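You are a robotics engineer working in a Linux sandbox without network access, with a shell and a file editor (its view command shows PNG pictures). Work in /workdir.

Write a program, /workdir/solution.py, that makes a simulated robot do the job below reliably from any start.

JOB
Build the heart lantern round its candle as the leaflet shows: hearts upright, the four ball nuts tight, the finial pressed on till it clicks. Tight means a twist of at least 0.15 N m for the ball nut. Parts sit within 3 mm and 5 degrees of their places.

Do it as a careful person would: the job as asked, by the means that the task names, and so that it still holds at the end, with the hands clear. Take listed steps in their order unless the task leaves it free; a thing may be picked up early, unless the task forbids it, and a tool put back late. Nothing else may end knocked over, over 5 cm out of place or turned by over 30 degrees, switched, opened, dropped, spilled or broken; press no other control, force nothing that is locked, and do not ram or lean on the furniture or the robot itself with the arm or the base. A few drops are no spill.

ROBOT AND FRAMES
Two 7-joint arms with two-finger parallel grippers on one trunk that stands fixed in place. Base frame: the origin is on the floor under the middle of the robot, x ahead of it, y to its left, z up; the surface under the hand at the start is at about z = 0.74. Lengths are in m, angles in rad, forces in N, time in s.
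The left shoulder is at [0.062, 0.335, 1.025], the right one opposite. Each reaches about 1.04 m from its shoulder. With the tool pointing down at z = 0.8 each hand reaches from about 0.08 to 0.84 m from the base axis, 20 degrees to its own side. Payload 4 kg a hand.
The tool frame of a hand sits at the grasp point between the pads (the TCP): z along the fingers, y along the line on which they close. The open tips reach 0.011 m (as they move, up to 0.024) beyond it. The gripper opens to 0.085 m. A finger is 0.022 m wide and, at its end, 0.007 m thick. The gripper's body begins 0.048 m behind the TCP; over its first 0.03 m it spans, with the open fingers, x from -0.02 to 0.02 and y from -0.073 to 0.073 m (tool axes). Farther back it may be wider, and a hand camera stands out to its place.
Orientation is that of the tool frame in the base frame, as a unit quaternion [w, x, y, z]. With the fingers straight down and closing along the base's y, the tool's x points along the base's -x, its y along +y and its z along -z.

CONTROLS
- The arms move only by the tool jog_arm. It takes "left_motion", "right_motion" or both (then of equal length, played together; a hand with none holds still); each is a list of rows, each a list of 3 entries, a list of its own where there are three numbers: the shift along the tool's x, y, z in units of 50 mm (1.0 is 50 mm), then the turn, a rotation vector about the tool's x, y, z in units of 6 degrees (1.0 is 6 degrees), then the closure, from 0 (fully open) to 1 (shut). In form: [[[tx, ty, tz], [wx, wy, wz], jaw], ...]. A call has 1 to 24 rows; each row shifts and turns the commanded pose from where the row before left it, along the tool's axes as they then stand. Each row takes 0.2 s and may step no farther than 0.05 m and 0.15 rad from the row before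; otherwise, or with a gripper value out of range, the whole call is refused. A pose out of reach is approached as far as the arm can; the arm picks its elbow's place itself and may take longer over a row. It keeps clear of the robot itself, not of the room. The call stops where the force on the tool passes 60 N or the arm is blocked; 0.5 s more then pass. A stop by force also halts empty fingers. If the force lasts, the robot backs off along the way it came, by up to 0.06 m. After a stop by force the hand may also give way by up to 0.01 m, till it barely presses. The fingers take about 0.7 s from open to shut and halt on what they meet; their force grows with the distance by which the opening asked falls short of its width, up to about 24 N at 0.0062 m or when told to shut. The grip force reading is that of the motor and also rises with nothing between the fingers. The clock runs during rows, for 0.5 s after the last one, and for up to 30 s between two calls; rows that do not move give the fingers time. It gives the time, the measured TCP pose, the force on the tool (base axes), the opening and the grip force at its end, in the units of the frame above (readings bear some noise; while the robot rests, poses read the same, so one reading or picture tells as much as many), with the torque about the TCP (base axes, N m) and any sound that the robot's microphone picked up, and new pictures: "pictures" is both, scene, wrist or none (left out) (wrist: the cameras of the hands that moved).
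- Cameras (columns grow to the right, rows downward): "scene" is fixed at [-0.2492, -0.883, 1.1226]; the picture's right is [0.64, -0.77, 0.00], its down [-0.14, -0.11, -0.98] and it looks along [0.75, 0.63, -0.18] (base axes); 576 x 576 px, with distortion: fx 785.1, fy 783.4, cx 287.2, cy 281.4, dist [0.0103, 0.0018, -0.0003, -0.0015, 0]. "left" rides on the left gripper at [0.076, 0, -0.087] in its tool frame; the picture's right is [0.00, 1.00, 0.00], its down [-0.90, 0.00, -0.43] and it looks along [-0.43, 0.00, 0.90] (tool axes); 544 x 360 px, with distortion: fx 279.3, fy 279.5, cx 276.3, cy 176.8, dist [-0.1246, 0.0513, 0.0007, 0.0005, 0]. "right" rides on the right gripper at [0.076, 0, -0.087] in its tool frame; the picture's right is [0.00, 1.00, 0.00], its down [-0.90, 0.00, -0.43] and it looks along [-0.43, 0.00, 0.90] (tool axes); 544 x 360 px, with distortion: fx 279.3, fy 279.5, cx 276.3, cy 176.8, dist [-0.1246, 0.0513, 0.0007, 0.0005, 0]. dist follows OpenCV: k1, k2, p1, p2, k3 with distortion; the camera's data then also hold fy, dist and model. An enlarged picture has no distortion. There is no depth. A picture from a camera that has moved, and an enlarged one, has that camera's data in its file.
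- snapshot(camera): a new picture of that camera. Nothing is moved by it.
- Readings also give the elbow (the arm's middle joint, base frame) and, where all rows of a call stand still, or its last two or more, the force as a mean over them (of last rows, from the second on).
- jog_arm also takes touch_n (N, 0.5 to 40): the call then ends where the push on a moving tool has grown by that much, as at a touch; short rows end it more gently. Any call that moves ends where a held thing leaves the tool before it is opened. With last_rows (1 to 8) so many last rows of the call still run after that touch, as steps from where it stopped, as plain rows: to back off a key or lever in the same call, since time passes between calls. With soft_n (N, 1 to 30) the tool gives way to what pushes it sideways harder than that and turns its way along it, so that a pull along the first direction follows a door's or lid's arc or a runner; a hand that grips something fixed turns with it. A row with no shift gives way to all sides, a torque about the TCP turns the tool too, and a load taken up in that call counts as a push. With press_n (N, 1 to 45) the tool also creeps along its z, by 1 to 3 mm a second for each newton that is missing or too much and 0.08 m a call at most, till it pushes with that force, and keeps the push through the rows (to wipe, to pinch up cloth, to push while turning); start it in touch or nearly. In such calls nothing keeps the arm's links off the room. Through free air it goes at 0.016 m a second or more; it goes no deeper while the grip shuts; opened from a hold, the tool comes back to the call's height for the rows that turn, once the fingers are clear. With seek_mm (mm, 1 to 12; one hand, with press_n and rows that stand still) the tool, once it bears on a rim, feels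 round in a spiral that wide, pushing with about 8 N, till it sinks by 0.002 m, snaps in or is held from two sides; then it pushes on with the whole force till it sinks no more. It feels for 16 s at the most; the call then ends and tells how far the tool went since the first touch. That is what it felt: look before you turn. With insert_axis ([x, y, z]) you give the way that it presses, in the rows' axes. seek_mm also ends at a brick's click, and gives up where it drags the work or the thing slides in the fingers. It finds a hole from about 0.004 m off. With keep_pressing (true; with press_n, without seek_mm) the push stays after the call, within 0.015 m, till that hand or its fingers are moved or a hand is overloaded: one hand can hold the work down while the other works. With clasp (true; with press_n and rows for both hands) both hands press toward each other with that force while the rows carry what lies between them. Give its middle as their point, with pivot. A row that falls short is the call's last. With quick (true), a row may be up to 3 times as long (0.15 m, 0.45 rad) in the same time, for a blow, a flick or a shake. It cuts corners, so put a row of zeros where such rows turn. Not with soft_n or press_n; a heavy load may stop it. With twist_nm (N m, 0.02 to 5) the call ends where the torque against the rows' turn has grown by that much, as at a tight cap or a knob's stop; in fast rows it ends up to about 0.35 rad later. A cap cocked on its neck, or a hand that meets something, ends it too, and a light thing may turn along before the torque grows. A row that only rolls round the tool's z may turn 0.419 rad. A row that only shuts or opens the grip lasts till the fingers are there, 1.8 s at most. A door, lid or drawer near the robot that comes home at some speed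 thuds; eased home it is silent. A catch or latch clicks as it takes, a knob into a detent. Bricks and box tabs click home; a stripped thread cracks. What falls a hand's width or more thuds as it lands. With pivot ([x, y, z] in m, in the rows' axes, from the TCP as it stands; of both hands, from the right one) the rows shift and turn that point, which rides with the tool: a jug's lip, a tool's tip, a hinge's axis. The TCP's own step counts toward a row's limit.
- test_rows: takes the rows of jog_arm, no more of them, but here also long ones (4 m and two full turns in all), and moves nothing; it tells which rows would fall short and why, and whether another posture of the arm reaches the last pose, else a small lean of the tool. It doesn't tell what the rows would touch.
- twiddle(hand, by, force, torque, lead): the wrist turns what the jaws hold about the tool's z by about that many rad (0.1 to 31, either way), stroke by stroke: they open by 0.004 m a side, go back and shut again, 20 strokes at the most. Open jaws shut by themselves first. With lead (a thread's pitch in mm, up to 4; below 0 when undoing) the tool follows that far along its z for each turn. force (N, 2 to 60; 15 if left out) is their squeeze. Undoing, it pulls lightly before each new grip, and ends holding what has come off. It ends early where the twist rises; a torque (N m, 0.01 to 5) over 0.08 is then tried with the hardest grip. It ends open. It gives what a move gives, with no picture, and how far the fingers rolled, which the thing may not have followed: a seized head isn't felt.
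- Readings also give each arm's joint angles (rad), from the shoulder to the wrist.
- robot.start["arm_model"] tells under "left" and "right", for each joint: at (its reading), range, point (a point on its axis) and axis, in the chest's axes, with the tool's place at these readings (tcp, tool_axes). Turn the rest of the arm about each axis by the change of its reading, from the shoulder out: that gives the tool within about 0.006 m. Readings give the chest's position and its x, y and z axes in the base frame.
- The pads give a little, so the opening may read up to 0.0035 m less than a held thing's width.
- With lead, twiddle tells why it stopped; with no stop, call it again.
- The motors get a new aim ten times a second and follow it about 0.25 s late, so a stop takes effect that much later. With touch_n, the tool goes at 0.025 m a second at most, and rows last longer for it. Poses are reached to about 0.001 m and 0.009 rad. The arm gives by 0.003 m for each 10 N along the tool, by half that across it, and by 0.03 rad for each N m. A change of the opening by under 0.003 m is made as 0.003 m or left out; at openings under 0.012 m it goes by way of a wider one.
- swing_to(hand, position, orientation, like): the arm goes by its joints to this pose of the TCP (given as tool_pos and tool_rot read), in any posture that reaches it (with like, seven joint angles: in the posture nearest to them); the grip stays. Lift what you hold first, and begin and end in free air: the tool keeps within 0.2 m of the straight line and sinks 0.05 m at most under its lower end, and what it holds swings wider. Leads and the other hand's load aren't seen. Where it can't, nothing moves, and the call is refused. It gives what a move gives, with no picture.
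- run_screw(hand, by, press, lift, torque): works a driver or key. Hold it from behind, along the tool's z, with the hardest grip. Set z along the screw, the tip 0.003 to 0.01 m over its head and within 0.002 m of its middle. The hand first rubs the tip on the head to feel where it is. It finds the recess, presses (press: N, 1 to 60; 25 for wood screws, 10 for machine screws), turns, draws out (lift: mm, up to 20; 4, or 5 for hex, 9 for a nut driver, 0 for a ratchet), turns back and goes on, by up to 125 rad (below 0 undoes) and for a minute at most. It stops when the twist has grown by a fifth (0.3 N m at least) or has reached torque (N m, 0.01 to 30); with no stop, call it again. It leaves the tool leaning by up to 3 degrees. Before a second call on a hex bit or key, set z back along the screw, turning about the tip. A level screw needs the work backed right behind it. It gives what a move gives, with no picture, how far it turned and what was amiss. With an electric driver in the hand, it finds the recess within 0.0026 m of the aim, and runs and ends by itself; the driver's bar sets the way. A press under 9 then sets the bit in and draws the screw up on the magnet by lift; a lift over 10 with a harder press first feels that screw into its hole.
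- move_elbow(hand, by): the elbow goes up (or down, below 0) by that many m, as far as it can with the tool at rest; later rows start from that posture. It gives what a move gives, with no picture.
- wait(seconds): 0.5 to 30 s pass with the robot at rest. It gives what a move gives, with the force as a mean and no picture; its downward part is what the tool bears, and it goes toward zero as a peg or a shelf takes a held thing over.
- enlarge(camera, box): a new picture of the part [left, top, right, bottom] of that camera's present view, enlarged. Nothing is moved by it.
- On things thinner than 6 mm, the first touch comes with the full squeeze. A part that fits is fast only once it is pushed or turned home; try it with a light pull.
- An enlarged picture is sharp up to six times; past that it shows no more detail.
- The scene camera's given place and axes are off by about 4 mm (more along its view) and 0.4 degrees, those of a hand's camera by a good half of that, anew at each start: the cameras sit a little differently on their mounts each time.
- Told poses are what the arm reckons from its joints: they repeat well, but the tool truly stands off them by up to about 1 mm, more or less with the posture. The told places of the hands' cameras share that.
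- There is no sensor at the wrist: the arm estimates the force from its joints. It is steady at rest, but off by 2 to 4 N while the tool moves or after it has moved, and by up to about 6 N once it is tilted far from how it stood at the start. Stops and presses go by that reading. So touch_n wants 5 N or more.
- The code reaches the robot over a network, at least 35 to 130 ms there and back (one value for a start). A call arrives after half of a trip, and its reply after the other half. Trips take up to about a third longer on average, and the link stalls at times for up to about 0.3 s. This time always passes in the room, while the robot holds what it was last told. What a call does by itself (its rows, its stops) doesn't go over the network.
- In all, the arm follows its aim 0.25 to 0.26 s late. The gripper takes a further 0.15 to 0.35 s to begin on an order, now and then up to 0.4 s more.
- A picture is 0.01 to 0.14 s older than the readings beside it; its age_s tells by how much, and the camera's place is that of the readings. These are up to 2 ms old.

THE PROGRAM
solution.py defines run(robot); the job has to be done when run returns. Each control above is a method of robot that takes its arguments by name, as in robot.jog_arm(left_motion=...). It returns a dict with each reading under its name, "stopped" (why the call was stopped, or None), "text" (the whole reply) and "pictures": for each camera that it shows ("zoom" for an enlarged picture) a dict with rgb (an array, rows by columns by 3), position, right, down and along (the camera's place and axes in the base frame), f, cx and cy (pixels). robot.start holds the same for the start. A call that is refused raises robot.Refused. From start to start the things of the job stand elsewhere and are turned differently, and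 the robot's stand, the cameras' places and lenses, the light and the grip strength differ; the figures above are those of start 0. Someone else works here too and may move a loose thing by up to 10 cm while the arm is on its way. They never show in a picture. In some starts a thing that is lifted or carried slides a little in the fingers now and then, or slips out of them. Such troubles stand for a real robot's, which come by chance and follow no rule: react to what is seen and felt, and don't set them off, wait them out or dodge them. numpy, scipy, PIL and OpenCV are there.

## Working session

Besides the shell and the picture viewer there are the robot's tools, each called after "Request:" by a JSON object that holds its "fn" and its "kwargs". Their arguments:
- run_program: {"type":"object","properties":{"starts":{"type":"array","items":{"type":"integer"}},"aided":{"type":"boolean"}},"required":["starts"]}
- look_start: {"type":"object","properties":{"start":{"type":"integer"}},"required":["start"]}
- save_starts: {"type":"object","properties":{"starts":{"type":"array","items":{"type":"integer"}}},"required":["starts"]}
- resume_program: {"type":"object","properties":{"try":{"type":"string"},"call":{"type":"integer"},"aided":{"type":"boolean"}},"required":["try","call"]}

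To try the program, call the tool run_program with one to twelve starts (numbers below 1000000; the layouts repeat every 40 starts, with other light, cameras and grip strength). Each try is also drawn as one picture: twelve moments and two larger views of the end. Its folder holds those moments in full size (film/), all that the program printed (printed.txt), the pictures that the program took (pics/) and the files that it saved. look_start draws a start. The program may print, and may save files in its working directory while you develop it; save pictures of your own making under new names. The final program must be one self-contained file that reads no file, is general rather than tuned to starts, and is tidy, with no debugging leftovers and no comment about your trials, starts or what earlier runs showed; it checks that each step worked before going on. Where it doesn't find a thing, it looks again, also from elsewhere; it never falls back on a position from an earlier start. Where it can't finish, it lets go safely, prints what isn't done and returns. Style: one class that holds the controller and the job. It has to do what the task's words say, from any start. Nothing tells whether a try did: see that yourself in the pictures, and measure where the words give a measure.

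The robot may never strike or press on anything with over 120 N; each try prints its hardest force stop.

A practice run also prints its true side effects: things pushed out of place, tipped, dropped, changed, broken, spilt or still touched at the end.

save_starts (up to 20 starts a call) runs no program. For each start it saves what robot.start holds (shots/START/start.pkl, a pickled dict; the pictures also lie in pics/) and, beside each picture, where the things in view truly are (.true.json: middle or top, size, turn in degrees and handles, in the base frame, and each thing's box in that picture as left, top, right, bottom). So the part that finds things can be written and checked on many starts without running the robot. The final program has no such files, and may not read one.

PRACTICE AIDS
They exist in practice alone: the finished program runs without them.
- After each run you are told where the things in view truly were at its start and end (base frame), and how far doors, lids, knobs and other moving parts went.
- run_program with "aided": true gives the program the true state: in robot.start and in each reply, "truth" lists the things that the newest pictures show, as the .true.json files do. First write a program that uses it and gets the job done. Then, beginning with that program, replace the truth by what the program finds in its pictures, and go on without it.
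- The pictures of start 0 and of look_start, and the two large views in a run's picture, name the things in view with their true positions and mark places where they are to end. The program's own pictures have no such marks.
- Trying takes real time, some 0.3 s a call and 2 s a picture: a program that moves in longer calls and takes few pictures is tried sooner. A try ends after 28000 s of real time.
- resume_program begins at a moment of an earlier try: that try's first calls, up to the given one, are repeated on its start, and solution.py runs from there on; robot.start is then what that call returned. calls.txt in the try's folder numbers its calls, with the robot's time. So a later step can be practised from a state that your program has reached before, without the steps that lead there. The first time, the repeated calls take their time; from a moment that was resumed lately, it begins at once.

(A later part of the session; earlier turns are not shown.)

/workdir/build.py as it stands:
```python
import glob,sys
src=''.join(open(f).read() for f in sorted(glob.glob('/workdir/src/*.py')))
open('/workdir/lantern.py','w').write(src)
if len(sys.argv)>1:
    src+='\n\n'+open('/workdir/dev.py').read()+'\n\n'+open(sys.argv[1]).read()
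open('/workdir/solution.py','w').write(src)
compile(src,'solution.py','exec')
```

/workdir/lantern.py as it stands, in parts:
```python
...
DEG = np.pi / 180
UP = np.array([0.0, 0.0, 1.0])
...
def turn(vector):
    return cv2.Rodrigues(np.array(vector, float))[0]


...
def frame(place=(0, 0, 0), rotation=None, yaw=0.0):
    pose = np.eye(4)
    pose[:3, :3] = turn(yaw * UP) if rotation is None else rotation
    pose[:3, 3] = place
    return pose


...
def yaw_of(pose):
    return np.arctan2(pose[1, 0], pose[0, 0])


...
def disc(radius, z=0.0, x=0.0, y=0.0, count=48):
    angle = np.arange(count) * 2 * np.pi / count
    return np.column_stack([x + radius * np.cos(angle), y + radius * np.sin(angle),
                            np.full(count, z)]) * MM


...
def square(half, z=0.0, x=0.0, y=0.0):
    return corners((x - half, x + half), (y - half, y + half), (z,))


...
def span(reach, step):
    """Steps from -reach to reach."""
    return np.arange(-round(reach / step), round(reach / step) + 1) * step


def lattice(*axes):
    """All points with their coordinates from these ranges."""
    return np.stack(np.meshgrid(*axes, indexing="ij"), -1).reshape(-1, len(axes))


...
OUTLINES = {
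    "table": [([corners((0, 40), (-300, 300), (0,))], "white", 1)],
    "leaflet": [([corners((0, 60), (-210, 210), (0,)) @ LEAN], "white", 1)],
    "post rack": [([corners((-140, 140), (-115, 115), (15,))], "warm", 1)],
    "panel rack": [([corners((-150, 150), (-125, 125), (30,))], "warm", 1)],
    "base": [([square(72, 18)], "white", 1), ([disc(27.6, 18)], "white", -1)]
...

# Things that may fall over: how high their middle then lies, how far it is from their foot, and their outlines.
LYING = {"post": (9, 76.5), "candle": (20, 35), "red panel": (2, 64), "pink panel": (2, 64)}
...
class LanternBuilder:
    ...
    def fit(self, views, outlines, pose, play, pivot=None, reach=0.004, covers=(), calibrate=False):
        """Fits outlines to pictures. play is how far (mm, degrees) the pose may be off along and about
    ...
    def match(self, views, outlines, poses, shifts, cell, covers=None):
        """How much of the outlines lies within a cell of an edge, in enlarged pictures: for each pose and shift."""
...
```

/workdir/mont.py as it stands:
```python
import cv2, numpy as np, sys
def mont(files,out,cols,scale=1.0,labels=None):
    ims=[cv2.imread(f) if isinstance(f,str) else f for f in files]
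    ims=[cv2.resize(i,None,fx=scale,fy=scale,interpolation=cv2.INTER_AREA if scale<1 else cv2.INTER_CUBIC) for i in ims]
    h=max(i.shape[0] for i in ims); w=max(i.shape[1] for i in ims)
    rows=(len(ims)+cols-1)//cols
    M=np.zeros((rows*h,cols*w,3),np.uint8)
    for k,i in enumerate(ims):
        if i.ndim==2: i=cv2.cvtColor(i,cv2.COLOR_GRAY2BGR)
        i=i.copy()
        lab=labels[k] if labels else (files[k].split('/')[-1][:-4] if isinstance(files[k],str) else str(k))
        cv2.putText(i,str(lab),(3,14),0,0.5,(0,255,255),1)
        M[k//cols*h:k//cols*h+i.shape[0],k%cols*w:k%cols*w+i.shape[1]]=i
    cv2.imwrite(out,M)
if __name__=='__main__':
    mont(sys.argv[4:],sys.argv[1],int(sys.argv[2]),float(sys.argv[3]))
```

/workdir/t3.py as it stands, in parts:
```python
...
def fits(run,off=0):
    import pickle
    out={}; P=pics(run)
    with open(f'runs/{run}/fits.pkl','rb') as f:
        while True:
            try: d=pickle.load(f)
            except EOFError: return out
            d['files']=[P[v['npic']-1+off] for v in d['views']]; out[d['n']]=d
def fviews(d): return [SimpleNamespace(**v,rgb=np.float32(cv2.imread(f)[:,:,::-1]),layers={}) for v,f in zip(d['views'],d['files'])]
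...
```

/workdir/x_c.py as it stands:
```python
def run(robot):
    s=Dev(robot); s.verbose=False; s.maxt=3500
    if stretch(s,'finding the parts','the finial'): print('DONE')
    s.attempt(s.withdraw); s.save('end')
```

```bash
cd /workdir && cat t3.py; ls runs | tail -14; awk '/CKPT the_roof/{f=1} f' runs/037_start176/log.txt | head -90 | cut -c1-200
```

```text
import json,sv
from lantern import *
import lantern
def jview(f):
    d=json.load(open(f[:-4]+'.json')); d['rgb']=cv2.imread(f)[:,:,::-1]
    s=LanternBuilder.__new__(LanternBuilder); s.mount={'left':np.eye(4)}; s.reading={'left_grip_width':0.085}
    return s.view_of('left',d)
def orth(v,c,z,half,res,yaw=0):
    g=np.arange(-half,half,res); X,Y=np.meshgrid(g,g)
    P=apply(frame([c[0],c[1],z],yaw=yaw),np.stack([-Y,-X,0*X],-1))
    u=LanternBuilder.project(v,P).astype(np.float32)
    return cv2.remap(v.rgb[:,:,::-1].astype(np.uint8),u[...,0],u[...,1],cv2.INTER_CUBIC)
def grid(im,step):
    im=im.copy(); n=im.shape[0]//2
    for k in range(-40,41):
        p=int(n+k*step); ov=im.copy(); cv2.line(ov,(p,0),(p,9999),(255,255,0),1); cv2.line(ov,(0,p),(9999,p),(255,255,0),1); im=cv2.addWeighted(ov,.6 if k==0 else .2,im,.4 if k==0 else .8,0)
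    return im
if __name__=='__main__':
    v=jview('runs/003_start0/pics/022_zoom.png')
    m=(v.rgb[...,0]>2.2*v.rgb[...,1]); ys,xs=np.nonzero(m)
    ray=v.eye[:3,:3]@np.r_[(np.array([xs.mean(),ys.mean()])-v.middle)/v.focus,1]; c=v.eye[:3,3]+ray*(0.7475-v.eye[2,3])/ray[2]; print(c,v.eye[:3,3])
    a=grid(orth(v,c,0.7475,0.035,0.0001,np.radians(-137)),50)
    V=sv.load(0)
    b=grid(orth(V[0],(0.59,-0.301),0.778,0.0875,0.00025,np.radians(4)),40)
    cv2.imwrite('v/a.png',np.hstack([a,b]))
    for k in (0,9,11,13):
        print(k,[ (t['name'],t['centre'],t['size'],t['yaw'],t['tilt']) for v in sv.load(k) for t in v.truth or [] if 'finial' in t['name']][:1])
def cview(run,k,ck,hand='left',width=0.05):
    """k-th picture taken (1-based)"""
    import pickle,glob
    d=pickle.load(open(ck if '/' in ck else f'runs/{run}/ckpt_{ck}.pkl','rb'))
    s=LanternBuilder.__new__(LanternBuilder); s.__dict__.update(d); s.reading[hand+'_grip_width']=width
    f=pics(run)[k-1]; p=json.load(open(f[:-4]+'.json')); p['rgb']=cv2.imread(f)[:,:,::-1]
    return s,s.view_of(hand,p)
def pics(run):
    import glob
    return sorted([f for f in glob.glob(f'runs/{run}/pics/*.png') if '/000_' not in f],key=lambda f:int(f.split('/')[-1].split('_')[0]))
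def fits(run,off=0):
    import pickle
    out={}; P=pics(run)
    with open(f'runs/{run}/fits.pkl','rb') as f:
        while True:
            try: d=pickle.load(f)
            except EOFError: return out
            d['files']=[P[v['npic']-1+off] for v in d['views']]; out[d['n']]=d
def fviews(d): return [SimpleNamespace(**v,rgb=np.float32(cv2.imread(f)[:,:,::-1]),layers={}) for v,f in zip(d['views'],d['files'])]
S=LanternBuilder.__new__(LanternBuilder)
def polar(v,T,z,r0,r1,res=0.02):
    r=np.arange(r0,r1,res); a=np.arange(0,360,.5)*DEG
    P=np.stack([np.outer(r,np.cos(a)),np.outer(r,np.sin(a)),np.full((len(r),len(a)),z)],-1)*MM
    u=np.float32(LanternBuilder.project(v,apply(T,P))); im=cv2.remap(v.rgb[:,:,::-1].astype(np.uint8),u,None,cv2.INTER_CUBIC)
    for k in range(int(r0)+1,int(r1)+1):
        y=int((k-r0)/res); cv2.line(im,(0,y),(720,y),(255,255,0),1); cv2.putText(im,str(k),(2,y-2),0,.4,(0,255,255))
    return im
036_start130
036_start80
037_start160
037_start167
037_start169
037_start170
037_start172
037_start173
037_start174
037_start175
037_start176
037_start177
037_start178
037_start179
== CKPT the_roof call 303 t 447.0 real 846
  #304 t448 r  (529.6,30.2,1080.3) y0.2 t0.2 F [-0.3, 0.8, -0.2] Mz 0.31 w56.5 q0.1,-0.6   
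  #305 t451 r  (450.7,-384.6,1079.3) y0.2 t0.2 F [-0.8, 0.7, -0.1] Mz 0.08 w56.2 q0.3,0.2   
  #306 t453 l  (503.4,356.7,1080.1) y-43.6 t0.1 F [-1.7, 0.2, -0.6] Mz 0.04 w40.0 q0.1,0.9   
  #307 t455 l  (556.9,328.8,1079.8) y-87.0 t0.2 F [-2.4, 1.5, -0.6] Mz 0.12 w40.0 q-0.1,1.5   
  #308 t457 l  (601.6,305.9,1081.4) y-123.6 t0.3 F [-1.7, 0.4, -0.1] Mz 0.02 w40.0 q-0.2,2.1   
  #309 t460 l  (602.4,305.3,834.8) y-123.5 t0.2 F [-1.1, 0.6, 1.1] Mz 0.09 w40.0 q-0.2,2.0   
  locate nut 0.90 (598.8,308.0,764.0) y0.0 t0.0
  fit73 spot #310 (598.6,307.7,764.0) y0.0 t0.0 d [-0.1 -0.3  0. ] q1.00
  #312 t462 l  (602.0,306.3,835.7) y-81.1 t0.2 F [-1.2, 0.4, -0.8] Mz -0.03 w40.0 q0.0,1.4   
  #313 t464 l  (602.0,306.1,835.4) y-38.5 t0.2 F [-1.6, 0.3, -0.3] Mz 0.05 w40.0 q0.2,0.8   
  #314 t466 l  (601.0,307.1,834.6) y-3.0 t0.2 F [-0.6, 0.1, 0.6] Mz 0.16 w40.0 q0.4,0.3   
  #315 t467 l  (600.9,307.4,833.7) y-3.1 t0.2 F [-0.9, -0.4, 0.7] Mz 0.15 w40.0 q0.4,0.3   
  #317 t468 l  (601.3,307.5,833.9) y-3.1 t0.2 F [-0.8, -0.4, 0.7] Mz 0.15 w40.0 q0.4,0.3   
  #318 t470 l  (601.5,307.6,834.2) y39.6 t0.0 F [-1.0, -0.3, -0.3] Mz -0.04 w40.0 q0.6,-0.4   
  #319 t471 l move_elbow (601.7,307.6,834.3) y39.5 t0.0 F [-1.0, 0.7, 0.0] Mz 0.04 w40.0 q0.3,-0.6 {'by': 0.2}  
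  #320 t473 l  (601.4,306.8,833.6) y81.9 t0.3 F [-1.3, 0.1, -0.2] Mz -0.13 w40.0 q0.5,-1.2   
  #321 t475 l  (601.6,307.3,834.4) y117.5 t0.4 F [-0.9, 0.6, 1.1] Mz 0.05 w40.0 q0.6,-1.7   
  #322 t476 l move_elbow (601.8,307.3,834.6) y117.3 t0.4 F [-0.4, 1.4, -0.2] Mz -0.05 w40.0 q0.3,-1.9 {'by': 0.2}  
  fit74 examine #323 (598.8,307.1,764.8) y0.0 t0.0 d [ 0.2 -0.6  0.8] q0.80
  EXAMINE #323 (598.8,307.1,764.0) y0.0 t0.0 tilt 0
  #324 t478 l  (601.7,307.5,842.7) y117.3 t0.3 F [-1.7, -0.2, -2.2] Mz -0.05 w40.0 q0.3,-1.9   
  #325 t480 l  (600.0,307.2,843.1) y73.4 t0.2 F [-2.4, 0.6, -1.1] Mz 0.16 w40.0 q0.1,-1.3   
  #326 t482 l  (599.0,307.0,842.6) y36.8 t0.3 F [-1.0, 0.5, -0.3] Mz 0.1 w40.0 q-0.1,-0.7   
  #327 t483 l  (598.2,307.5,842.9) y0.1 t0.2 F [-1.6, 1.6, 0.3] Mz -0.1 w40.0 q-0.3,-0.2   
  locate nut 0.90 (598.3,306.6,764.0) y0.0 t0.0
  fit75 spot #328 (598.3,306.6,764.0) y0.0 t0.0 d [ 0. -0.  0.] q1.00
  #329 t484 l  (597.5,306.5,807.6) y0.1 t0.1 F [-1.8, -0.2, 1.4] Mz -0.02 w40.0 q-0.3,-0.2   
  #330 t486 l  (597.3,307.1,781.8) y0.1 t0.1 F [-0.3, 0.8, 1.0] Mz 0.04 w40.0 q-0.3,-0.2 {'touch_n': 8.0}  
  #331 t487 l  (598.4,306.7,782.0) y0.1 t0.1 F [-1.2, 0.3, 0.6] Mz -0.04 w23.0 q-0.3,-0.2   
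  #332 t489 l  (598.3,306.9,794.6) y0.2 t0.1 F [-1.4, -0.3, -2.0] Mz 0.02 w23.0 q-0.3,-0.2   
  #333 t490 l  (597.7,306.3,996.7) y0.1 t0.1 F [-1.1, 1.2, -0.9] Mz -0.18 w23.0 q-0.3,-0.2   
  #334 t493 l  (475.4,-25.5,994.9) y30.1 t0.2 F [-1.4, 0.6, -0.9] Mz 0.08 w23.0 q-0.2,-1.3   
  #335 t494 l  (475.2,-25.4,955.3) y30.1 t0.1 F [-1.4, 1.4, -0.6] Mz 0.1 w23.0 q-0.2,-1.3   
  locate roof 0.96 (528.7,30.1,888.0) y0.1 t0.0
  fit76 spot #336 (529.3,30.3,888.0) y0.2 t0.0 d [0.5 0.2 0. ] q1.00
  fit77 find_stud #337 (475.3,-24.9,896.0) y0.2 t0.0 d [0.8 0.  0. ] q0.80
  fit78 sight #338 (475.5,-25.6,937.6) y29.9 t0.0 d [ 0.2 -0.3  0.4] q0.89
  fit79 sight #338 (475.6,-25.6,937.7) y29.9 t0.0 d [-0.2 -0.6 -0.7] q0.89
  SIGHT #338 nut [ 0.1  0.4 -0.4] 0.0deg q0.89
  #339 t496 l  (475.5,-24.3,932.1) y30.1 t0.1 F [-1.1, 0.3, 1.8] Mz 0.18 w23.0 q-0.2,-1.3   
  #341 t498 l  (475.1,-24.9,929.2) y30.1 t0.2 F [-1.0, 0.0, 1.7] Mz 0.32 w23.0 q-0.2,-1.3 {'touch_n': 5} STOP 3: touch 
  locate roof 0.97 (529.3,30.3,888.0) y0.2 t0.0
  fit80 spot #342 (529.5,30.2,888.0) y0.2 t0.0 d [ 0.2 -0.1  0. ] q1.00
  fit81 sight #343 (475.6,-25.2,911.5) y29.9 t0.0 d [0.1 0.  0.2] q0.93
  fit82 sight #343 (475.6,-25.3,911.4) y29.9 t0.0 d [1.1 0.6 1.3] q0.92
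  SIGHT #343 nut [ 0.1  0.  -0.2] 0.0deg q0.93
  #344 t522 l twiddle (476.2,-23.7,928.1) y-133.3 t0.1 F [0.0, 0.0, -0.9] Mz -0.21 w35.3 q-0.7,1.3 {'by': 6, 'force': 15, 'torque': 0.06, 'lead': 1.0}  {'fingers rolled': 6.004, 'strokes': 3}
  #345 t522 l  (475.6,-25.1,925.6) y-133.3 t0.1 F [-0.7, 0.5, 0.0] Mz -0.24 w35.3 q-0.7,1.3   
  #346 t594 l twiddle (475.4,-23.5,923.7) y-158.4 t0.4 F [-1.1, -0.3, 0.3] Mz 0.0 w35.3 q-0.7,1.7 {'by': 13, 'force': 15, 'torque': 0.06, 'lead': 1.0}  {'fingers rolled': 13.003, 'strokes': 6}
  #347 t594 l  (475.2,-25.4,925.1) y-158.4 t0.2 F [-0.4, 0.4, -0.7] Mz 0.09 w35.3 q-0.7,1.7   
  #348 t667 l twiddle (476.9,-22.4,923.5) y176.4 t0.3 F [-1.2, -0.6, 0.1] Mz 0.16 w35.3 q-0.7,2.1 {'by': 13, 'force': 15, 'torque': 0.06, 'lead': 1.0}  {'fingers rolled': 13.003, 'strokes': 5}
  #349 t668 l  (475.5,-25.0,923.4) y176.4 t0.3 F [-1.0, 1.0, -0.7] Mz 0.05 w35.3 q-0.7,2.1   
  #350 t711 l twiddle (474.3,-23.5,923.4) y-44.8 t0.3 F [-1.2, 1.3, -0.7] Mz 0.18 w35.3 q-0.2,0.0 {'by': 8, 'force': 15, 'torque': 0.06, 'lead': 1.0} the twist at the wrist rose to the torque asked fo
  #351 t712 l  (474.3,-23.5,923.4) y-44.8 t0.3 F [-1.2, 1.3, -0.8] Mz 0.18 w40.3 q-0.2,0.0   
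  #352 t713 l  (474.7,-23.2,973.9) y-44.8 t0.4 F [-2.2, 0.4, -0.7] Mz -0.19 w40.3 q-0.2,0.0   
== CKPT nut_1 call 352 t 713.4 real 1607
  #353 t716 l  (592.5,145.1,973.5) y-88.4 t0.5 F [-0.4, -0.3, 0.3] Mz 0.0 w40.3 q-0.3,1.1   
  #354 t717 l  (691.2,285.4,973.8) y-124.8 t0.1 F [-1.1, -0.2, -0.3] Mz -0.01 w40.3 q-0.4,2.0   
  #355 t719 l  (691.3,284.9,833.1) y-124.7 t0.1 F [0.2, 0.9, 0.4] Mz 0.13 w40.3 q-0.4,1.9   
  locate nut 0.90 (690.9,285.4,764.0) y0.0 t0.0
  fit83 spot #356 (690.9,285.6,764.0) y0.0 t0.0 d [0.  0.2 0. ] q1.00
  #358 t721 l  (691.3,284.6,833.8) y-124.7 t0.1 F [0.1, 0.6, 0.3] Mz 0.13 w40.3 q-0.4,1.9   
  #359 t723 l  (691.5,284.9,834.4) y-82.5 t0.2 F [-0.7, -0.3, 0.5] Mz 0.04 w40.3 q-0.2,1.3   
  #360 t724 l  (691.5,284.9,834.9) y-40.2 t0.2 F [-0.4, -0.3, 0.4] Mz -0.03 w40.3 q-0.1,0.6   
  #361 t726 l  (691.5,285.3,834.7) y-4.5 t0.4 F [-0.4, 0.9, -1.2] Mz -0.04 w40.3 q0.1,0.0   
  #363 t728 l  (691.4,285.0,833.7) y37.6 t0.3 F [-0.8, -0.9, 0.4] Mz 0.15 w40.3 q0.2,-0.6   
  #364 t730 l  (691.4,284.8,834.2) y80.3 t0.2 F [-0.6, 0.2, -0.8] Mz -0.1 w40.3 q0.4,-1.3   
  #365 t732 l  (691.3,284.6,834.2) y115.5 t0.2 F [-2.1, 0.6, 0.3] Mz 0.01 w40.3 q0.5,-1.8   
  #366 t733 l  (691.3,284.9,834.2) y115.4 t0.2 F [-2.0, 0.6, 0.3] Mz -0.01 w40.3 q0.5,-1.8   
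  fit84 examine #367 (690.7,285.1,765.0) y0.0 t0.0 d [-0.2 -0.5  1. ] q0.89
  EXAMINE #367 (690.7,285.1,764.0) y0.0 t0.0 tilt 0
  #368 t735 l  (691.2,284.6,842.1) y115.4 t0.2 F [-1.3, -0.8, -1.5] Mz -0.01 w40.3 q0.5,-1.8   
  #369 t737 l  (692.3,284.5,843.0) y72.3 t0.2 F [-0.9, -1.0, 0.1] Mz 0.0 w40.3 q0.4,-1.2   
  #370 t738 l  (692.0,284.8,842.9) y36.3 t0.3 F [-0.6, -0.4, -0.2] Mz -0.09 w40.3 q0.2,-0.6   
  #371 t740 l  (691.5,284.5,842.8) y0.1 t0.2 F [-2.1, 0.6, -0.5] Mz -0.06 w40.3 q0.1,-0.0   
  locate nut 0.90 (690.2,284.6,764.0) y0.0 t0.0
  fit85 spot #372 (690.4,284.7,764.0) y0.0 t0.0 d [0.2 0.2 0. ] q1.00
  #373 t741 l  (691.3,285.1,807.2) y0.2 t0.2 F [-0.3, 0.5, -0.6] Mz -0.03 w40.3 q0.1,-0.0   
  #374 t743 l  (691.0,285.3,782.1) y0.2 t0.2 F [-1.3, 0.6, 1.9] Mz -0.06 w40.3 q0.1,-0.0 {'touch_n': 8.0}  
  #375 t744 l  (691.0,285.3,782.4) y0.2 t0.2 F [-1.2, 0.7, 2.1] Mz -0.08 w23.8 q0.1,-0.0   
  #376 t745 l  (690.8,285.3,794.4) y0.2 t0.2 F [-1.7, -0.3, -2.1] Mz -0.03 w23.8 q0.1,-0.0   
  #377 t747 l  (690.7,284.9,976.6) y0.2 t0.2 F [-0.4, 0.3, -0.6] Mz 0.12 w23.8 q0.1,-0.0   
  #378 t750 l  (585.3,-24.6,975.8) y30.3 t0.2 F [-0.6, 0.1, -0.4] Mz -0.04 w23.8 q0.2,-1.1   
  #379 t751 l  (585.4,-24.2,955.7) y30.3 t0.2 F [-2.3, -0.5, 0.5] Mz -0.16 w23.8 q0.2,-1.0   
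  locate roof 0.92 (529.5,31.4,888.0) y0.2 t0.0
  fit86 spot #380 (529.6,31.9,888.0) y0.1 t0.0 d [0.1 0.6 0. ] q0.99
  fit87 find_stud #381 (585.6,-23.7,896.0) y0.1 t0.0 d [ 0.9 -0.7  0. ] q0.96
  fit88 sight #382 (585.4,-24.9,937.7) y30.1 t0.1 d [0.1 0.  0.5] q0.91
  fit89 sight #382 (585.4,-24.9,937.7) y30.1 t0.1 d [0.6 0.3 0.5] q0.91
```

```bash
cd /workdir && python3 build.py x_c.py >/dev/null; cat > t41.py <<'E'
import t3,sys,glob
from lantern import *
np.set_printoptions(suppress=True,linewidth=200,precision=2)
S=t3.S
top=OUTLINES['roof']; holes=top[1:]
slab=np.vstack([square(72,8),square(71.9,0)])
V={'top':[([square(72, 8)], "white", 1)]+holes,'hull':[([slab],'white',1)]+holes}
for run in sys.argv[1:]:
    F=t3.fits(run)
    for n,d in F.items():
        o=d['outlines']
        if len(o)==5 and abs(o[0][0][0][0,2]-.008)<1e-6 and d['pose'][2,3]>.85:
            views=t3.fviews(d); line=f'{run[4:]} {n} eye z {views[0].eye[2,3]-.896:.3f} y{np.degrees(yaw_of(views[0].tool)):.0f}'
            for name,ol in V.items():
                ps=[]
                pose=d['pose']; cell=.0012
                poses=[frame(pose[:3,3],turn(y*DEG*UP)@pose[:3,:3]) for y in np.arange(-3,4)*2]
                sh=lattice(*[span(.012,cell)]*2,[0])
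                sc=S.match(views,ol,poses,sh,cell,d['covers']); lk=sc-.002/cell*np.linalg.norm(sh,axis=1)
                k,j=np.unravel_index(lk.argmax(),sc.shape)
                p,q=S.fit(views,ol,frame(sh[j])@poses[k],d['play'],None,d['reach'],d['covers'])
                line+=f' | {name} {p[0,3]*1e3:.1f} {p[1,3]*1e3:.1f} {np.degrees(yaw_of(p)):.1f} s{sc[k,j]:.2f} q{q:.2f}'
            print(line,flush=True)
E
(python3 t41.py 037_start169 037_start174 > /tmp/a.txt &  python3 t41.py 037_start179 > /tmp/b.txt; wait); cat /tmp/a.txt /tmp/b.txt
```

```text
start169 72 eye z 0.149 y-1 | top 488.0 -13.7 -1.5 s0.97 q0.99 | hull 487.7 -13.7 -1.5 s0.95 q0.95
start169 73 eye z 0.149 y-1 | top 488.0 -13.7 -1.5 s0.97 q0.99 | hull 487.7 -13.8 -1.5 s0.96 q0.95
start169 77 eye z 0.150 y29 | top 487.2 -13.9 -1.3 s0.96 q0.98 | hull 487.2 -13.9 -1.3 s0.96 q0.98
start169 81 eye z 0.122 y29 | top 486.0 -14.1 -1.0 s0.94 q1.00 | hull 486.0 -14.1 -1.0 s0.94 q1.00
start169 87 eye z 0.149 y29 | top 485.9 -11.9 -1.5 s0.82 q0.76 | hull 486.1 -11.9 -1.4 s0.85 q0.92
start169 91 eye z 0.122 y29 | top 486.1 -12.0 -1.5 s0.75 q0.73 | hull 486.2 -12.1 -1.4 s0.86 q0.84
start169 101 eye z 0.149 y44 | top 486.8 -12.2 -1.4 s0.89 q0.86 | hull 486.9 -12.1 -1.5 s0.86 q0.82
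start169 105 eye z 0.121 y44 | top 489.5 -10.0 -1.5 s0.94 q1.00 | hull 487.2 -12.2 -1.5 s0.89 q1.00
start169 108 eye z 0.148 y44 | top 488.8 -7.6 -0.2 s0.83 q0.78 | hull 489.0 -7.6 -0.1 s0.82 q0.70
start169 112 eye z 0.122 y44 | top 491.1 -5.3 -0.0 s0.86 q1.00 | hull 488.9 -7.5 -0.0 s0.82 q1.00
start169 115 eye z 0.147 y44 | top 491.4 -2.1 1.5 s0.84 q0.81 | hull 490.1 -2.4 -0.1 s0.80 q0.63
start169 119 eye z 0.121 y44 | top 493.7 0.2 1.5 s0.92 q0.96 | hull 491.4 -2.0 1.5 s0.81 q0.96
start169 122 eye z 0.147 y44 | top 494.1 2.3 2.8 s0.82 q0.83 | hull 494.3 0.8 2.8 s0.84 q0.88
start169 126 eye z 0.121 y44 | top 496.4 4.8 2.8 s0.87 q0.93 | hull 494.1 2.5 2.9 s0.82 q0.93
start169 132 eye z 0.149 y32 | top 496.5 8.8 2.8 s0.85 q0.61 | hull 493.9 7.9 2.7 s0.87 q0.63
start169 136 eye z 0.122 y32 | top 496.9 9.5 2.5 s0.78 q0.58 | hull 493.9 8.1 2.5 s0.76 q0.53
start169 142 eye z 0.150 y33 | top 495.9 7.3 4.1 s0.94 q0.98 | hull 496.0 6.1 4.0 s0.91 q0.70
start169 146 eye z 0.122 y33 | top 495.8 7.2 3.9 s0.86 q0.85 | hull 495.7 6.5 2.9 s0.84 q0.62
start169 160 eye z 0.174 y94 | top 497.4 7.9 2.3 s0.87 q0.96 | hull 497.4 7.6 2.3 s0.90 q0.95
start169 165 eye z 0.173 y93 | top 497.6 7.9 2.3 s0.91 q0.97 | hull 497.7 7.5 2.3 s0.91 q0.98
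start169 168 eye z 0.173 y94 | top 497.6 8.2 2.3 s0.92 q0.97 | hull 497.6 7.8 2.3 s0.93 q0.97
start169 171 eye z 0.173 y94 | top 497.5 8.1 2.3 s0.93 q0.95 | hull 497.6 7.7 2.4 s0.91 q0.97
start169 174 eye z 0.174 y94 | top 497.5 8.2 2.3 s0.92 q0.95 | hull 497.5 7.8 2.3 s0.91 q0.95
start169 177 eye z 0.173 y94 | top 497.5 8.0 2.3 s0.92 q0.98 | hull 497.5 7.6 2.3 s0.91 q0.97
start169 180 eye z 0.173 y95 | top 497.4 8.0 2.3 s0.93 q0.98 | hull 497.5 7.6 2.3 s0.91 q0.98
start169 183 eye z 0.172 y95 | top 497.4 8.1 2.3 s0.94 q0.96 | hull 497.4 7.7 2.3 s0.93 q0.97
start169 186 eye z 0.172 y95 | top 497.6 8.3 2.3 s0.93 q0.97 | hull 497.6 7.9 2.3 s0.93 q0.96
start169 189 eye z 0.172 y94 | top 497.7 8.2 2.4 s0.93 q0.98 | hull 497.7 7.8 2.3 s0.91 q0.97
start169 192 eye z 0.172 y94 | top 497.6 8.1 2.3 s0.93 q0.97 | hull 497.6 7.6 2.3 s0.92 q0.98
start169 195 eye z 0.172 y95 | top 497.4 8.2 2.3 s0.93 q0.97 | hull 497.4 7.8 2.3 s0.92 q0.97
start169 198 eye z 0.173 y95 | top 497.4 8.2 2.3 s0.94 q0.97 | hull 497.5 7.8 2.3 s0.92 q0.97
start169 201 eye z 0.171 y95 | top 497.4 8.3 2.4 s0.93 q0.98 | hull 497.4 7.8 2.4 s0.92 q0.98
start169 204 eye z 0.172 y95 | top 497.4 8.2 2.4 s0.93 q0.98 | hull 497.4 7.8 2.4 s0.91 q0.98
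start169 207 eye z 0.172 y95 | top 497.5 8.2 2.4 s0.94 q0.96 | hull 497.5 7.8 2.4 s0.92 q0.97
start169 210 eye z 0.172 y94 | top 497.5 8.1 2.4 s0.93 q0.97 | hull 497.5 7.7 2.4 s0.92 q0.99
start169 213 eye z 0.172 y94 | top 497.6 8.1 2.4 s0.94 q0.97 | hull 497.7 7.7 2.4 s0.92 q0.97
start169 216 eye z 0.173 y95 | top 497.5 8.2 2.3 s0.93 q0.97 | hull 497.5 7.8 2.3 s0.92 q0.97
start169 219 eye z 0.172 y94 | top 497.5 8.4 2.3 s0.93 q0.96 | hull 497.6 7.9 2.3 s0.93 q0.97
start169 222 eye z 0.172 y94 | top 497.5 8.2 2.4 s0.93 q0.98 | hull 497.6 7.7 2.4 s0.92 q0.99
start169 225 eye z 0.172 y95 | top 497.4 8.3 2.4 s0.94 q0.98 | hull 497.4 7.8 2.4 s0.93 q0.96
start169 228 eye z 0.172 y94 | top 497.3 8.3 2.3 s0.92 q0.96 | hull 497.4 7.8 2.3 s0.91 q0.96
start169 231 eye z 0.171 y94 | top 497.6 8.4 2.4 s0.93 q0.97 | hull 497.6 7.9 2.4 s0.92 q0.99
start174 70 eye z 0.145 y-1 | top 530.4 0.9 -1.5 s0.98 q1.00 | hull 530.4 0.9 -1.5 s0.98 q1.00
start174 71 eye z 0.145 y-1 | top 530.4 0.9 -1.5 s0.98 q1.00 | hull 530.4 0.9 -1.5 s0.98 q1.00
start174 80 eye z 0.154 y29 | top 530.7 0.6 -1.7 s0.94 q0.98 | hull 530.7 0.6 -1.7 s0.94 q0.98
start174 84 eye z 0.126 y29 | top 530.4 1.2 -2.0 s0.94 q0.98 | hull 530.4 1.2 -2.0 s0.94 q0.98
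start174 90 eye z 0.155 y28 | top 530.7 2.7 -1.5 s0.87 q0.99 | hull 530.8 2.7 -1.4 s0.81 q0.85
start174 94 eye z 0.127 y28 | top 531.3 2.3 -1.7 s0.81 q0.86 | hull 531.3 2.3 -1.7 s0.83 q0.89
start174 100 eye z 0.153 y43 | top 533.3 1.5 -1.8 s0.82 q0.90 | hull 531.5 1.8 -1.8 s0.92 q0.96
start174 104 eye z 0.126 y43 | top 533.8 3.6 -1.8 s0.85 q0.87 | hull 531.5 1.8 -1.9 s0.81 q0.87
start174 110 eye z 0.154 y28 | top 532.6 3.2 -1.9 s0.97 q0.89 | hull 532.6 2.7 -2.3 s0.95 q0.87
start174 114 eye z 0.127 y28 | top 532.2 3.8 -3.0 s0.89 q0.64 | hull 532.2 2.8 -2.9 s0.93 q0.84
start174 117 eye z 0.152 y28 | top 528.7 6.1 -1.8 s0.94 q0.77 | hull 528.7 5.6 -2.1 s0.94 q0.98
start174 121 eye z 0.127 y28 | top 529.1 6.0 -2.7 s0.90 q0.63 | hull 529.0 4.9 -2.6 s0.92 q0.83
start174 135 eye z 0.173 y87 | top 528.6 5.3 -1.9 s0.92 q1.00 | hull 528.6 5.3 -1.9 s0.92 q1.00
start179 70 eye z 0.143 y-0 | top 490.5 -10.2 -0.3 s0.97 q0.92 | hull 490.5 -10.2 -0.3 s0.97 q0.92
start179 71 eye z 0.143 y-0 | top 490.5 -10.2 -0.3 s0.97 q0.92 | hull 490.5 -10.2 -0.3 s0.97 q0.92
start179 75 eye z 0.147 y15 | top 490.6 -10.9 -0.3 s0.95 q1.00 | hull 490.6 -10.9 -0.3 s0.95 q1.00
start179 79 eye z 0.119 y15 | top 490.5 -10.7 -0.3 s0.95 q1.00 | hull 490.5 -10.7 -0.3 s0.95 q1.00
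start179 85 eye z 0.146 y30 | top 490.0 -10.1 0.7 s0.75 q0.84 | hull 490.1 -10.1 0.7 s0.80 q0.89
start179 89 eye z 0.119 y30 | top 490.3 -10.2 0.4 s0.74 q0.66 | hull 490.5 -10.3 0.5 s0.87 q0.84
start179 95 eye z 0.147 y31 | top 490.8 -10.9 0.3 s0.90 q0.96 | hull 489.7 -9.8 -1.2 s0.83 q0.57
start179 99 eye z 0.119 y31 | top 492.7 -7.2 -1.7 s0.84 q0.58 | hull 489.6 -8.6 -1.7 s0.76 q0.57
start179 102 eye z 0.145 y31 | top 493.5 -5.2 1.0 s0.87 q0.94 | hull 492.4 -4.6 -0.4 s0.86 q0.62
start179 106 eye z 0.118 y31 | top 495.3 -1.8 -0.7 s0.85 q0.56 | hull 492.3 -3.1 -0.8 s0.81 q0.53
start179 109 eye z 0.145 y31 | top 495.8 -1.3 1.6 s0.92 q0.99 | hull 494.5 -0.9 0.2 s0.84 q0.58
start179 113 eye z 0.118 y31 | top 497.6 1.7 -0.1 s0.87 q0.55 | hull 494.5 0.3 -0.2 s0.82 q0.51
start179 116 eye z 0.145 y31 | top 499.0 4.2 2.1 s0.92 q0.94 | hull 497.7 4.7 0.7 s0.84 q0.62
start179 120 eye z 0.118 y31 | top 500.7 6.8 0.4 s0.86 q0.52 | hull 497.6 5.4 0.3 s0.83 q0.49
start179 126 eye z 0.145 y45 | top 501.9 8.7 2.9 s0.87 q0.97 | hull 502.0 8.8 2.7 s0.84 q0.79
start179 130 eye z 0.118 y45 | top 504.7 11.3 2.9 s0.90 q1.00 | hull 502.3 9.0 2.9 s0.92 q1.00
start179 133 eye z 0.145 y45 | top 504.7 14.3 3.7 s0.88 q0.97 | hull 504.9 14.5 3.7 s0.85 q0.74
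start179 137 eye z 0.119 y45 | top 507.7 16.4 3.6 s0.89 q1.00 | hull 505.3 14.2 3.6 s0.89 q0.96
start179 140 eye z 0.145 y45 | top 507.4 21.0 4.8 s0.86 q0.98 | hull 506.1 20.4 3.4 s0.88 q0.53
start179 144 eye z 0.118 y46 | top 510.0 23.2 4.9 s0.90 q1.00 | hull 507.6 20.9 4.9 s0.90 q1.00
start179 147 eye z 0.145 y45 | top 509.6 25.8 5.8 s0.86 q0.99 | hull 507.6 24.1 5.8 s0.84 q0.93
start179 151 eye z 0.118 y45 | top 512.7 28.5 5.8 s0.80 q1.00 | hull 510.2 26.2 5.8 s0.82 q1.00
start179 157 eye z 0.147 y36 | top 511.7 32.7 7.1 s0.82 q0.93 | hull 510.4 33.2 5.5 s0.87 q0.57
start179 161 eye z 0.120 y36 | top 513.1 35.8 5.3 s0.86 q0.58 | hull 510.2 34.2 5.2 s0.84 q0.51
start179 170 eye z 0.146 y35 | top 511.0 31.9 6.1 s0.94 q0.92 | hull 511.1 30.6 6.1 s0.94 q0.63
start179 174 eye z 0.120 y35 | top 511.9 31.9 5.9 s0.89 q0.85 | hull 511.8 31.0 5.3 s0.91 q0.81
start179 193 eye z 0.168 y96 | top 511.9 31.6 4.7 s0.89 q0.95 | hull 511.9 31.6 4.7 s0.89 q0.95
start179 200 eye z 0.170 y95 | top 511.5 31.7 4.6 s0.90 q0.99 | hull 511.5 31.6 4.6 s0.90 q0.98
start179 203 eye z 0.170 y95 | top 511.7 31.8 4.7 s0.87 q0.93 | hull 511.7 31.7 4.7 s0.87 q0.93
```

```bash
cd /workdir && python3 mont.py v/a.png 2 0.85 runs/037_start169/fit115_spot.jpg runs/037_start169/fit132_spot.jpg runs/037_start179/fit095_spot.jpg runs/037_start179/fit099_spot.jpg runs/037_start174/fit110_spot.jpg runs/037_start174/fit090_spot.jpg
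```

```text
(no output)
```

View /workdir/v/a.png

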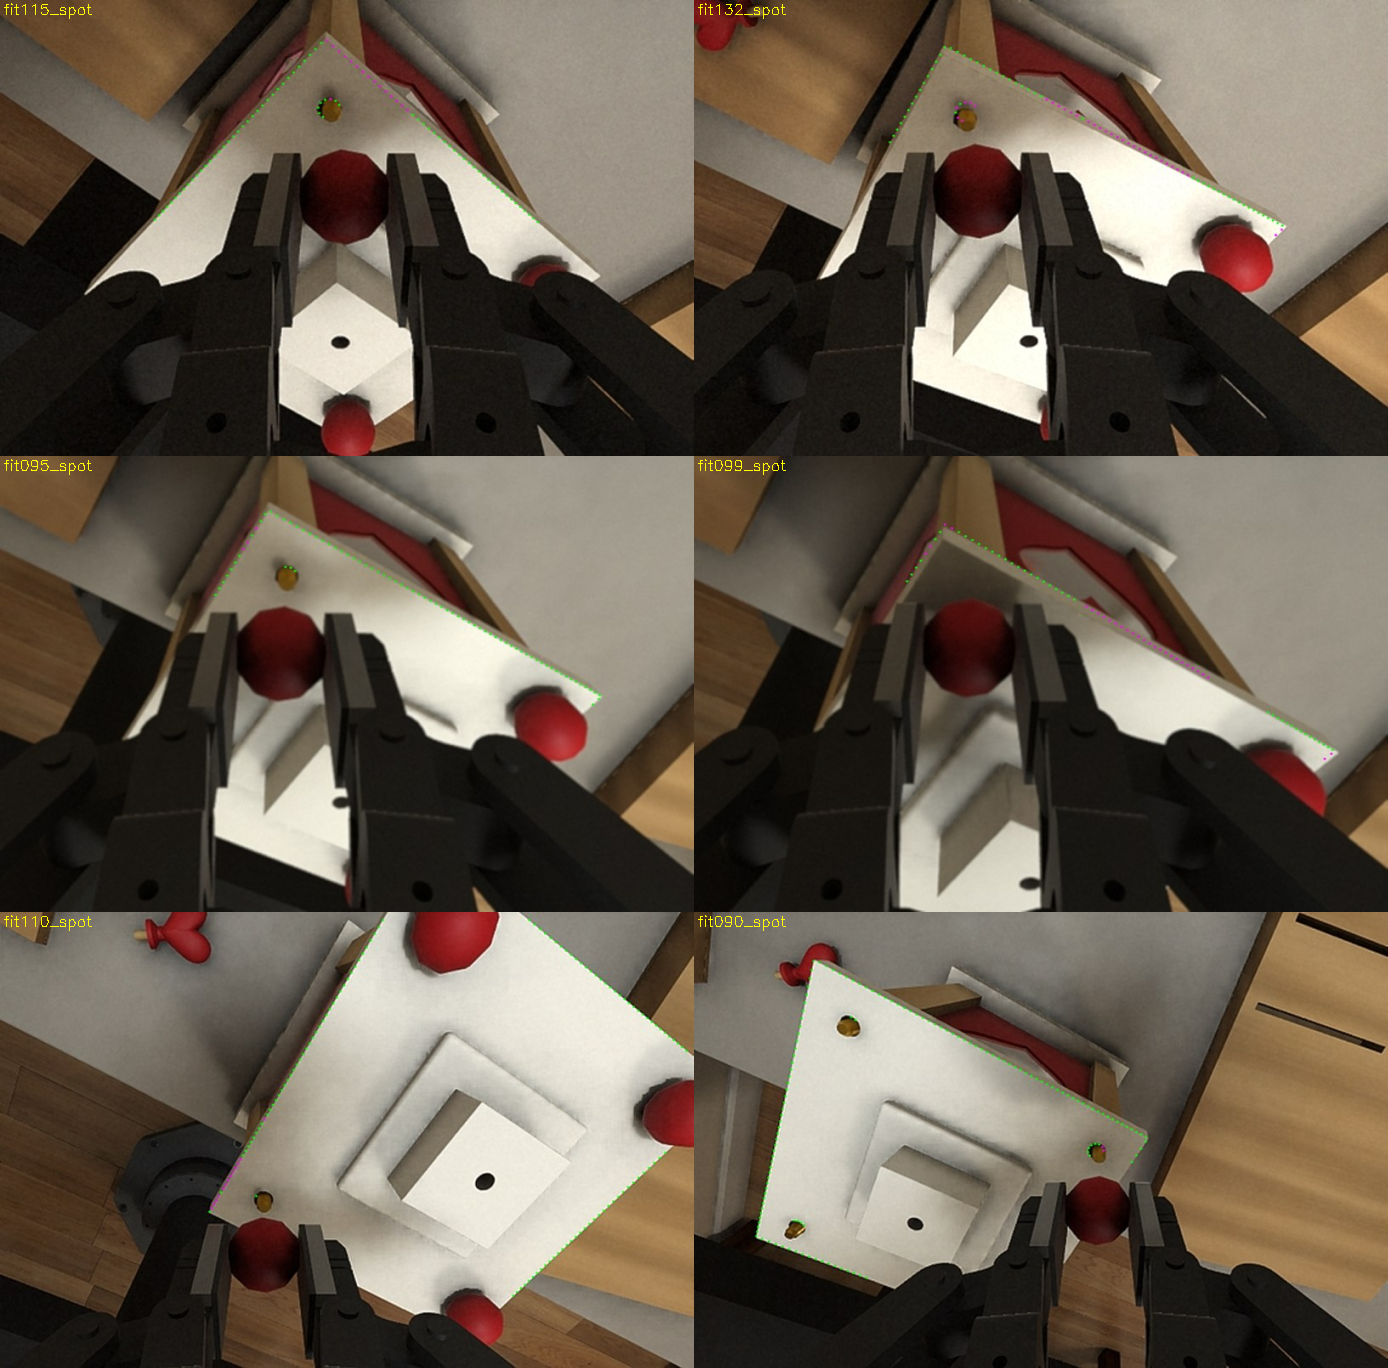

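```bash
cd /workdir && python3 - <<'E'
s=open('t41.py').read()
s=s.replace("""V={'top':[([square(72, 8)], "white", 1)]+holes,'hull':[([slab],'white',1)]+holes}""",
"""T=[([square(72, 8)], "white", 1)]
C=[([disc(3.2,34)],'white',-1)]
V={'both':T+[([slab],'any',0)]+holes+C,'both+blk':T+[([slab],'any',0)]+holes+C+[([square(20,34)],'white',1)]}""")
s=s.replace("and d['pose'][2,3]>.85:","and d['pose'][2,3]>.85 and n<172:")
open('t41.py','w').write(s)
E
(python3 t41.py 037_start169 037_start174 > /tmp/a.txt &  python3 t41.py 037_start179 > /tmp/b.txt; wait); cat /tmp/a.txt /tmp/b.txt
```

```text
start169 72 eye z 0.149 y-1 | both 487.9 -13.8 -1.5 s0.96 q0.97 | both+blk 487.9 -13.8 -1.5 s0.83 q0.89
start169 73 eye z 0.149 y-1 | both 487.9 -13.8 -1.5 s0.97 q0.97 | both+blk 487.9 -13.8 -1.5 s0.84 q0.89
start169 77 eye z 0.150 y29 | both 487.2 -13.9 -1.4 s0.96 q0.99 | both+blk 487.2 -13.9 -1.3 s0.91 q0.98
start169 81 eye z 0.122 y29 | both 486.0 -14.1 -1.0 s0.95 q1.00 | both+blk 486.0 -14.1 -1.0 s0.86 q0.91
start169 87 eye z 0.149 y29 | both 486.0 -12.0 -1.4 s0.83 q0.87 | both+blk 486.0 -12.0 -1.4 s0.84 q0.89
start169 91 eye z 0.122 y29 | both 486.1 -12.1 -1.4 s0.81 q0.80 | both+blk 486.1 -12.1 -1.4 s0.83 q0.83
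start169 101 eye z 0.149 y44 | both 486.8 -12.2 -1.5 s0.89 q0.89 | both+blk 486.8 -12.2 -1.5 s0.89 q0.89
start169 105 eye z 0.121 y44 | both 489.6 -12.3 -1.5 s0.71 q0.64 | both+blk 489.6 -12.3 -1.5 s0.71 q0.64
start169 108 eye z 0.148 y44 | both 488.9 -7.6 -0.2 s0.83 q0.87 | both+blk 488.9 -7.6 -0.2 s0.84 q0.87
start169 112 eye z 0.122 y44 | both 491.0 -7.4 -0.1 s0.69 q0.59 | both+blk 491.0 -7.4 -0.1 s0.69 q0.59
start169 115 eye z 0.147 y44 | both 491.5 -2.1 1.4 s0.83 q0.86 | both+blk 491.5 -2.1 1.4 s0.84 q0.86
start169 119 eye z 0.121 y44 | both 491.5 0.1 -0.5 s0.70 q0.57 | both+blk 491.5 0.1 -0.5 s0.70 q0.57
start169 122 eye z 0.147 y44 | both 494.1 2.4 2.8 s0.82 q0.84 | both+blk 494.1 2.4 2.8 s0.83 q0.85
start169 126 eye z 0.121 y44 | both 494.0 2.6 2.8 s0.70 q0.62 | both+blk 494.0 2.6 2.8 s0.70 q0.62
start169 132 eye z 0.149 y32 | both 495.4 6.8 4.1 s0.83 q0.81 | both+blk 495.4 6.6 4.2 s0.82 q0.83
start169 136 eye z 0.122 y32 | both 495.6 6.5 4.1 s0.73 q0.79 | both+blk 495.6 6.5 4.1 s0.73 q0.79
start169 142 eye z 0.150 y33 | both 495.9 7.3 4.0 s0.94 q0.84 | both+blk 496.0 7.3 4.0 s0.91 q0.84
start169 146 eye z 0.122 y33 | both 495.9 7.2 4.0 s0.90 q0.85 | both+blk 495.9 7.2 4.0 s0.86 q0.82
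start169 160 eye z 0.174 y94 | both 497.4 7.8 2.4 s0.89 q0.96 | both+blk 497.4 7.7 2.4 s0.87 q0.96
start169 165 eye z 0.173 y93 | both 497.6 7.8 2.4 s0.92 q0.95 | both+blk 497.6 7.7 2.4 s0.87 q0.93
start169 168 eye z 0.173 y94 | both 497.6 8.1 2.4 s0.93 q0.93 | both+blk 497.6 8.1 2.4 s0.89 q0.91
start169 171 eye z 0.173 y94 | both 497.6 8.0 2.4 s0.93 q0.92 | both+blk 497.5 7.9 2.4 s0.88 q0.90
start174 70 eye z 0.145 y-1 | both 530.4 0.8 -1.5 s0.98 q1.00 | both+blk 530.4 0.8 -1.5 s0.84 q0.90
start174 71 eye z 0.145 y-1 | both 530.4 0.8 -1.5 s0.98 q1.00 | both+blk 530.4 0.8 -1.5 s0.84 q0.90
start174 80 eye z 0.154 y29 | both 530.7 0.6 -1.7 s0.94 q0.99 | both+blk 530.8 0.6 -1.7 s0.90 q0.99
start174 84 eye z 0.126 y29 | both 530.5 1.2 -2.0 s0.94 q0.97 | both+blk 530.6 1.1 -2.0 s0.90 q0.95
start174 90 eye z 0.155 y28 | both 530.8 2.7 -1.4 s0.86 q0.96 | both+blk 530.7 2.7 -1.4 s0.87 q0.95
start174 94 eye z 0.127 y28 | both 531.3 2.3 -1.7 s0.84 q0.92 | both+blk 531.3 2.3 -1.7 s0.85 q0.93
start174 100 eye z 0.153 y43 | both 531.4 1.7 -1.8 s0.84 q0.87 | both+blk 531.4 1.7 -1.8 s0.84 q0.87
start174 104 eye z 0.126 y43 | both 533.8 11.5 -2.0 s0.64 q0.43 | both+blk 533.8 11.5 -2.0 s0.64 q0.43
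start174 110 eye z 0.154 y28 | both 532.6 3.1 -1.9 s0.97 q0.81 | both+blk 532.6 3.1 -1.9 s0.95 q0.85
start174 114 eye z 0.127 y28 | both 532.2 3.0 -2.9 s0.91 q0.69 | both+blk 532.2 3.0 -2.8 s0.89 q0.76
start174 117 eye z 0.152 y28 | both 528.7 5.8 -1.9 s0.95 q0.87 | both+blk 528.7 5.8 -1.8 s0.93 q0.89
start174 121 eye z 0.127 y28 | both 529.0 5.0 -2.6 s0.88 q0.67 | both+blk 529.0 5.0 -2.5 s0.86 q0.74
start174 135 eye z 0.173 y87 | both 528.6 5.3 -1.9 s0.92 q1.00 | both+blk 528.7 5.3 -1.9 s0.91 q0.99
start179 70 eye z 0.143 y-0 | both 490.5 -10.2 -0.3 s0.98 q0.92 | both+blk 490.5 -10.2 -0.3 s0.85 q0.84
start179 71 eye z 0.143 y-0 | both 490.5 -10.2 -0.3 s0.98 q0.92 | both+blk 490.5 -10.2 -0.3 s0.85 q0.84
start179 75 eye z 0.147 y15 | both 490.5 -10.9 -0.3 s0.96 q1.00 | both+blk 490.5 -10.9 -0.3 s0.91 q0.98
start179 79 eye z 0.119 y15 | both 490.5 -10.7 -0.3 s0.95 q1.00 | both+blk 490.5 -10.7 -0.3 s0.87 q0.93
start179 85 eye z 0.146 y30 | both 490.1 -10.1 0.7 s0.79 q0.89 | both+blk 490.1 -10.1 0.7 s0.79 q0.88
start179 89 eye z 0.119 y30 | both 490.5 -10.3 0.5 s0.81 q0.76 | both+blk 490.5 -10.3 0.5 s0.81 q0.77
start179 95 eye z 0.147 y31 | both 490.8 -10.9 0.2 s0.87 q0.95 | both+blk 490.8 -11.0 0.2 s0.84 q0.92
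start179 99 eye z 0.119 y31 | both 490.9 -10.2 -0.1 s0.75 q0.81 | both+blk 490.9 -10.2 -0.1 s0.76 q0.81
start179 102 eye z 0.145 y31 | both 493.6 -5.6 1.0 s0.87 q0.91 | both+blk 493.6 -5.8 1.0 s0.84 q0.87
start179 106 eye z 0.118 y31 | both 493.7 -4.0 0.9 s0.77 q0.79 | both+blk 493.7 -4.0 0.9 s0.78 q0.79
start179 109 eye z 0.145 y31 | both 495.8 -1.4 1.6 s0.89 q0.88 | both+blk 495.8 -1.5 1.6 s0.86 q0.87
start179 113 eye z 0.118 y31 | both 495.9 -1.5 1.5 s0.78 q0.82 | both+blk 495.9 -1.5 1.5 s0.78 q0.82
start179 116 eye z 0.145 y31 | both 499.0 3.8 2.1 s0.91 q0.92 | both+blk 499.0 3.6 2.1 s0.87 q0.87
start179 120 eye z 0.118 y31 | both 499.0 3.6 2.1 s0.80 q0.85 | both+blk 499.0 3.6 2.1 s0.80 q0.85
start179 126 eye z 0.145 y45 | both 501.9 8.7 2.8 s0.89 q0.91 | both+blk 501.9 8.7 2.8 s0.89 q0.92
start179 130 eye z 0.118 y45 | both 502.2 11.4 0.6 s0.70 q0.49 | both+blk 502.3 9.0 2.9 s0.68 q0.63
start179 133 eye z 0.145 y45 | both 504.8 14.4 3.7 s0.89 q0.92 | both+blk 504.8 14.4 3.7 s0.88 q0.92
start179 137 eye z 0.119 y45 | both 505.4 14.2 3.6 s0.64 q0.58 | both+blk 505.3 14.2 3.6 s0.66 q0.58
start179 140 eye z 0.145 y45 | both 507.5 21.1 4.8 s0.88 q0.90 | both+blk 507.5 21.1 4.8 s0.88 q0.91
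start179 144 eye z 0.118 y46 | both 507.6 20.9 4.9 s0.71 q0.64 | both+blk 507.6 20.9 4.9 s0.72 q0.64
start179 147 eye z 0.145 y45 | both 509.7 25.9 5.7 s0.86 q0.90 | both+blk 509.7 25.9 5.7 s0.87 q0.90
start179 151 eye z 0.118 y45 | both 510.2 26.2 5.7 s0.68 q0.63 | both+blk 510.2 26.2 5.7 s0.68 q0.63
start179 157 eye z 0.147 y36 | both 511.8 32.4 7.0 s0.84 q0.95 | both+blk 511.8 32.3 7.0 s0.83 q0.93
start179 161 eye z 0.120 y36 | both 511.8 32.5 6.9 s0.78 q0.81 | both+blk 511.8 32.5 6.9 s0.78 q0.81
start179 170 eye z 0.146 y35 | both 511.0 31.9 6.1 s0.93 q0.80 | both+blk 511.0 31.9 6.1 s0.90 q0.84
```

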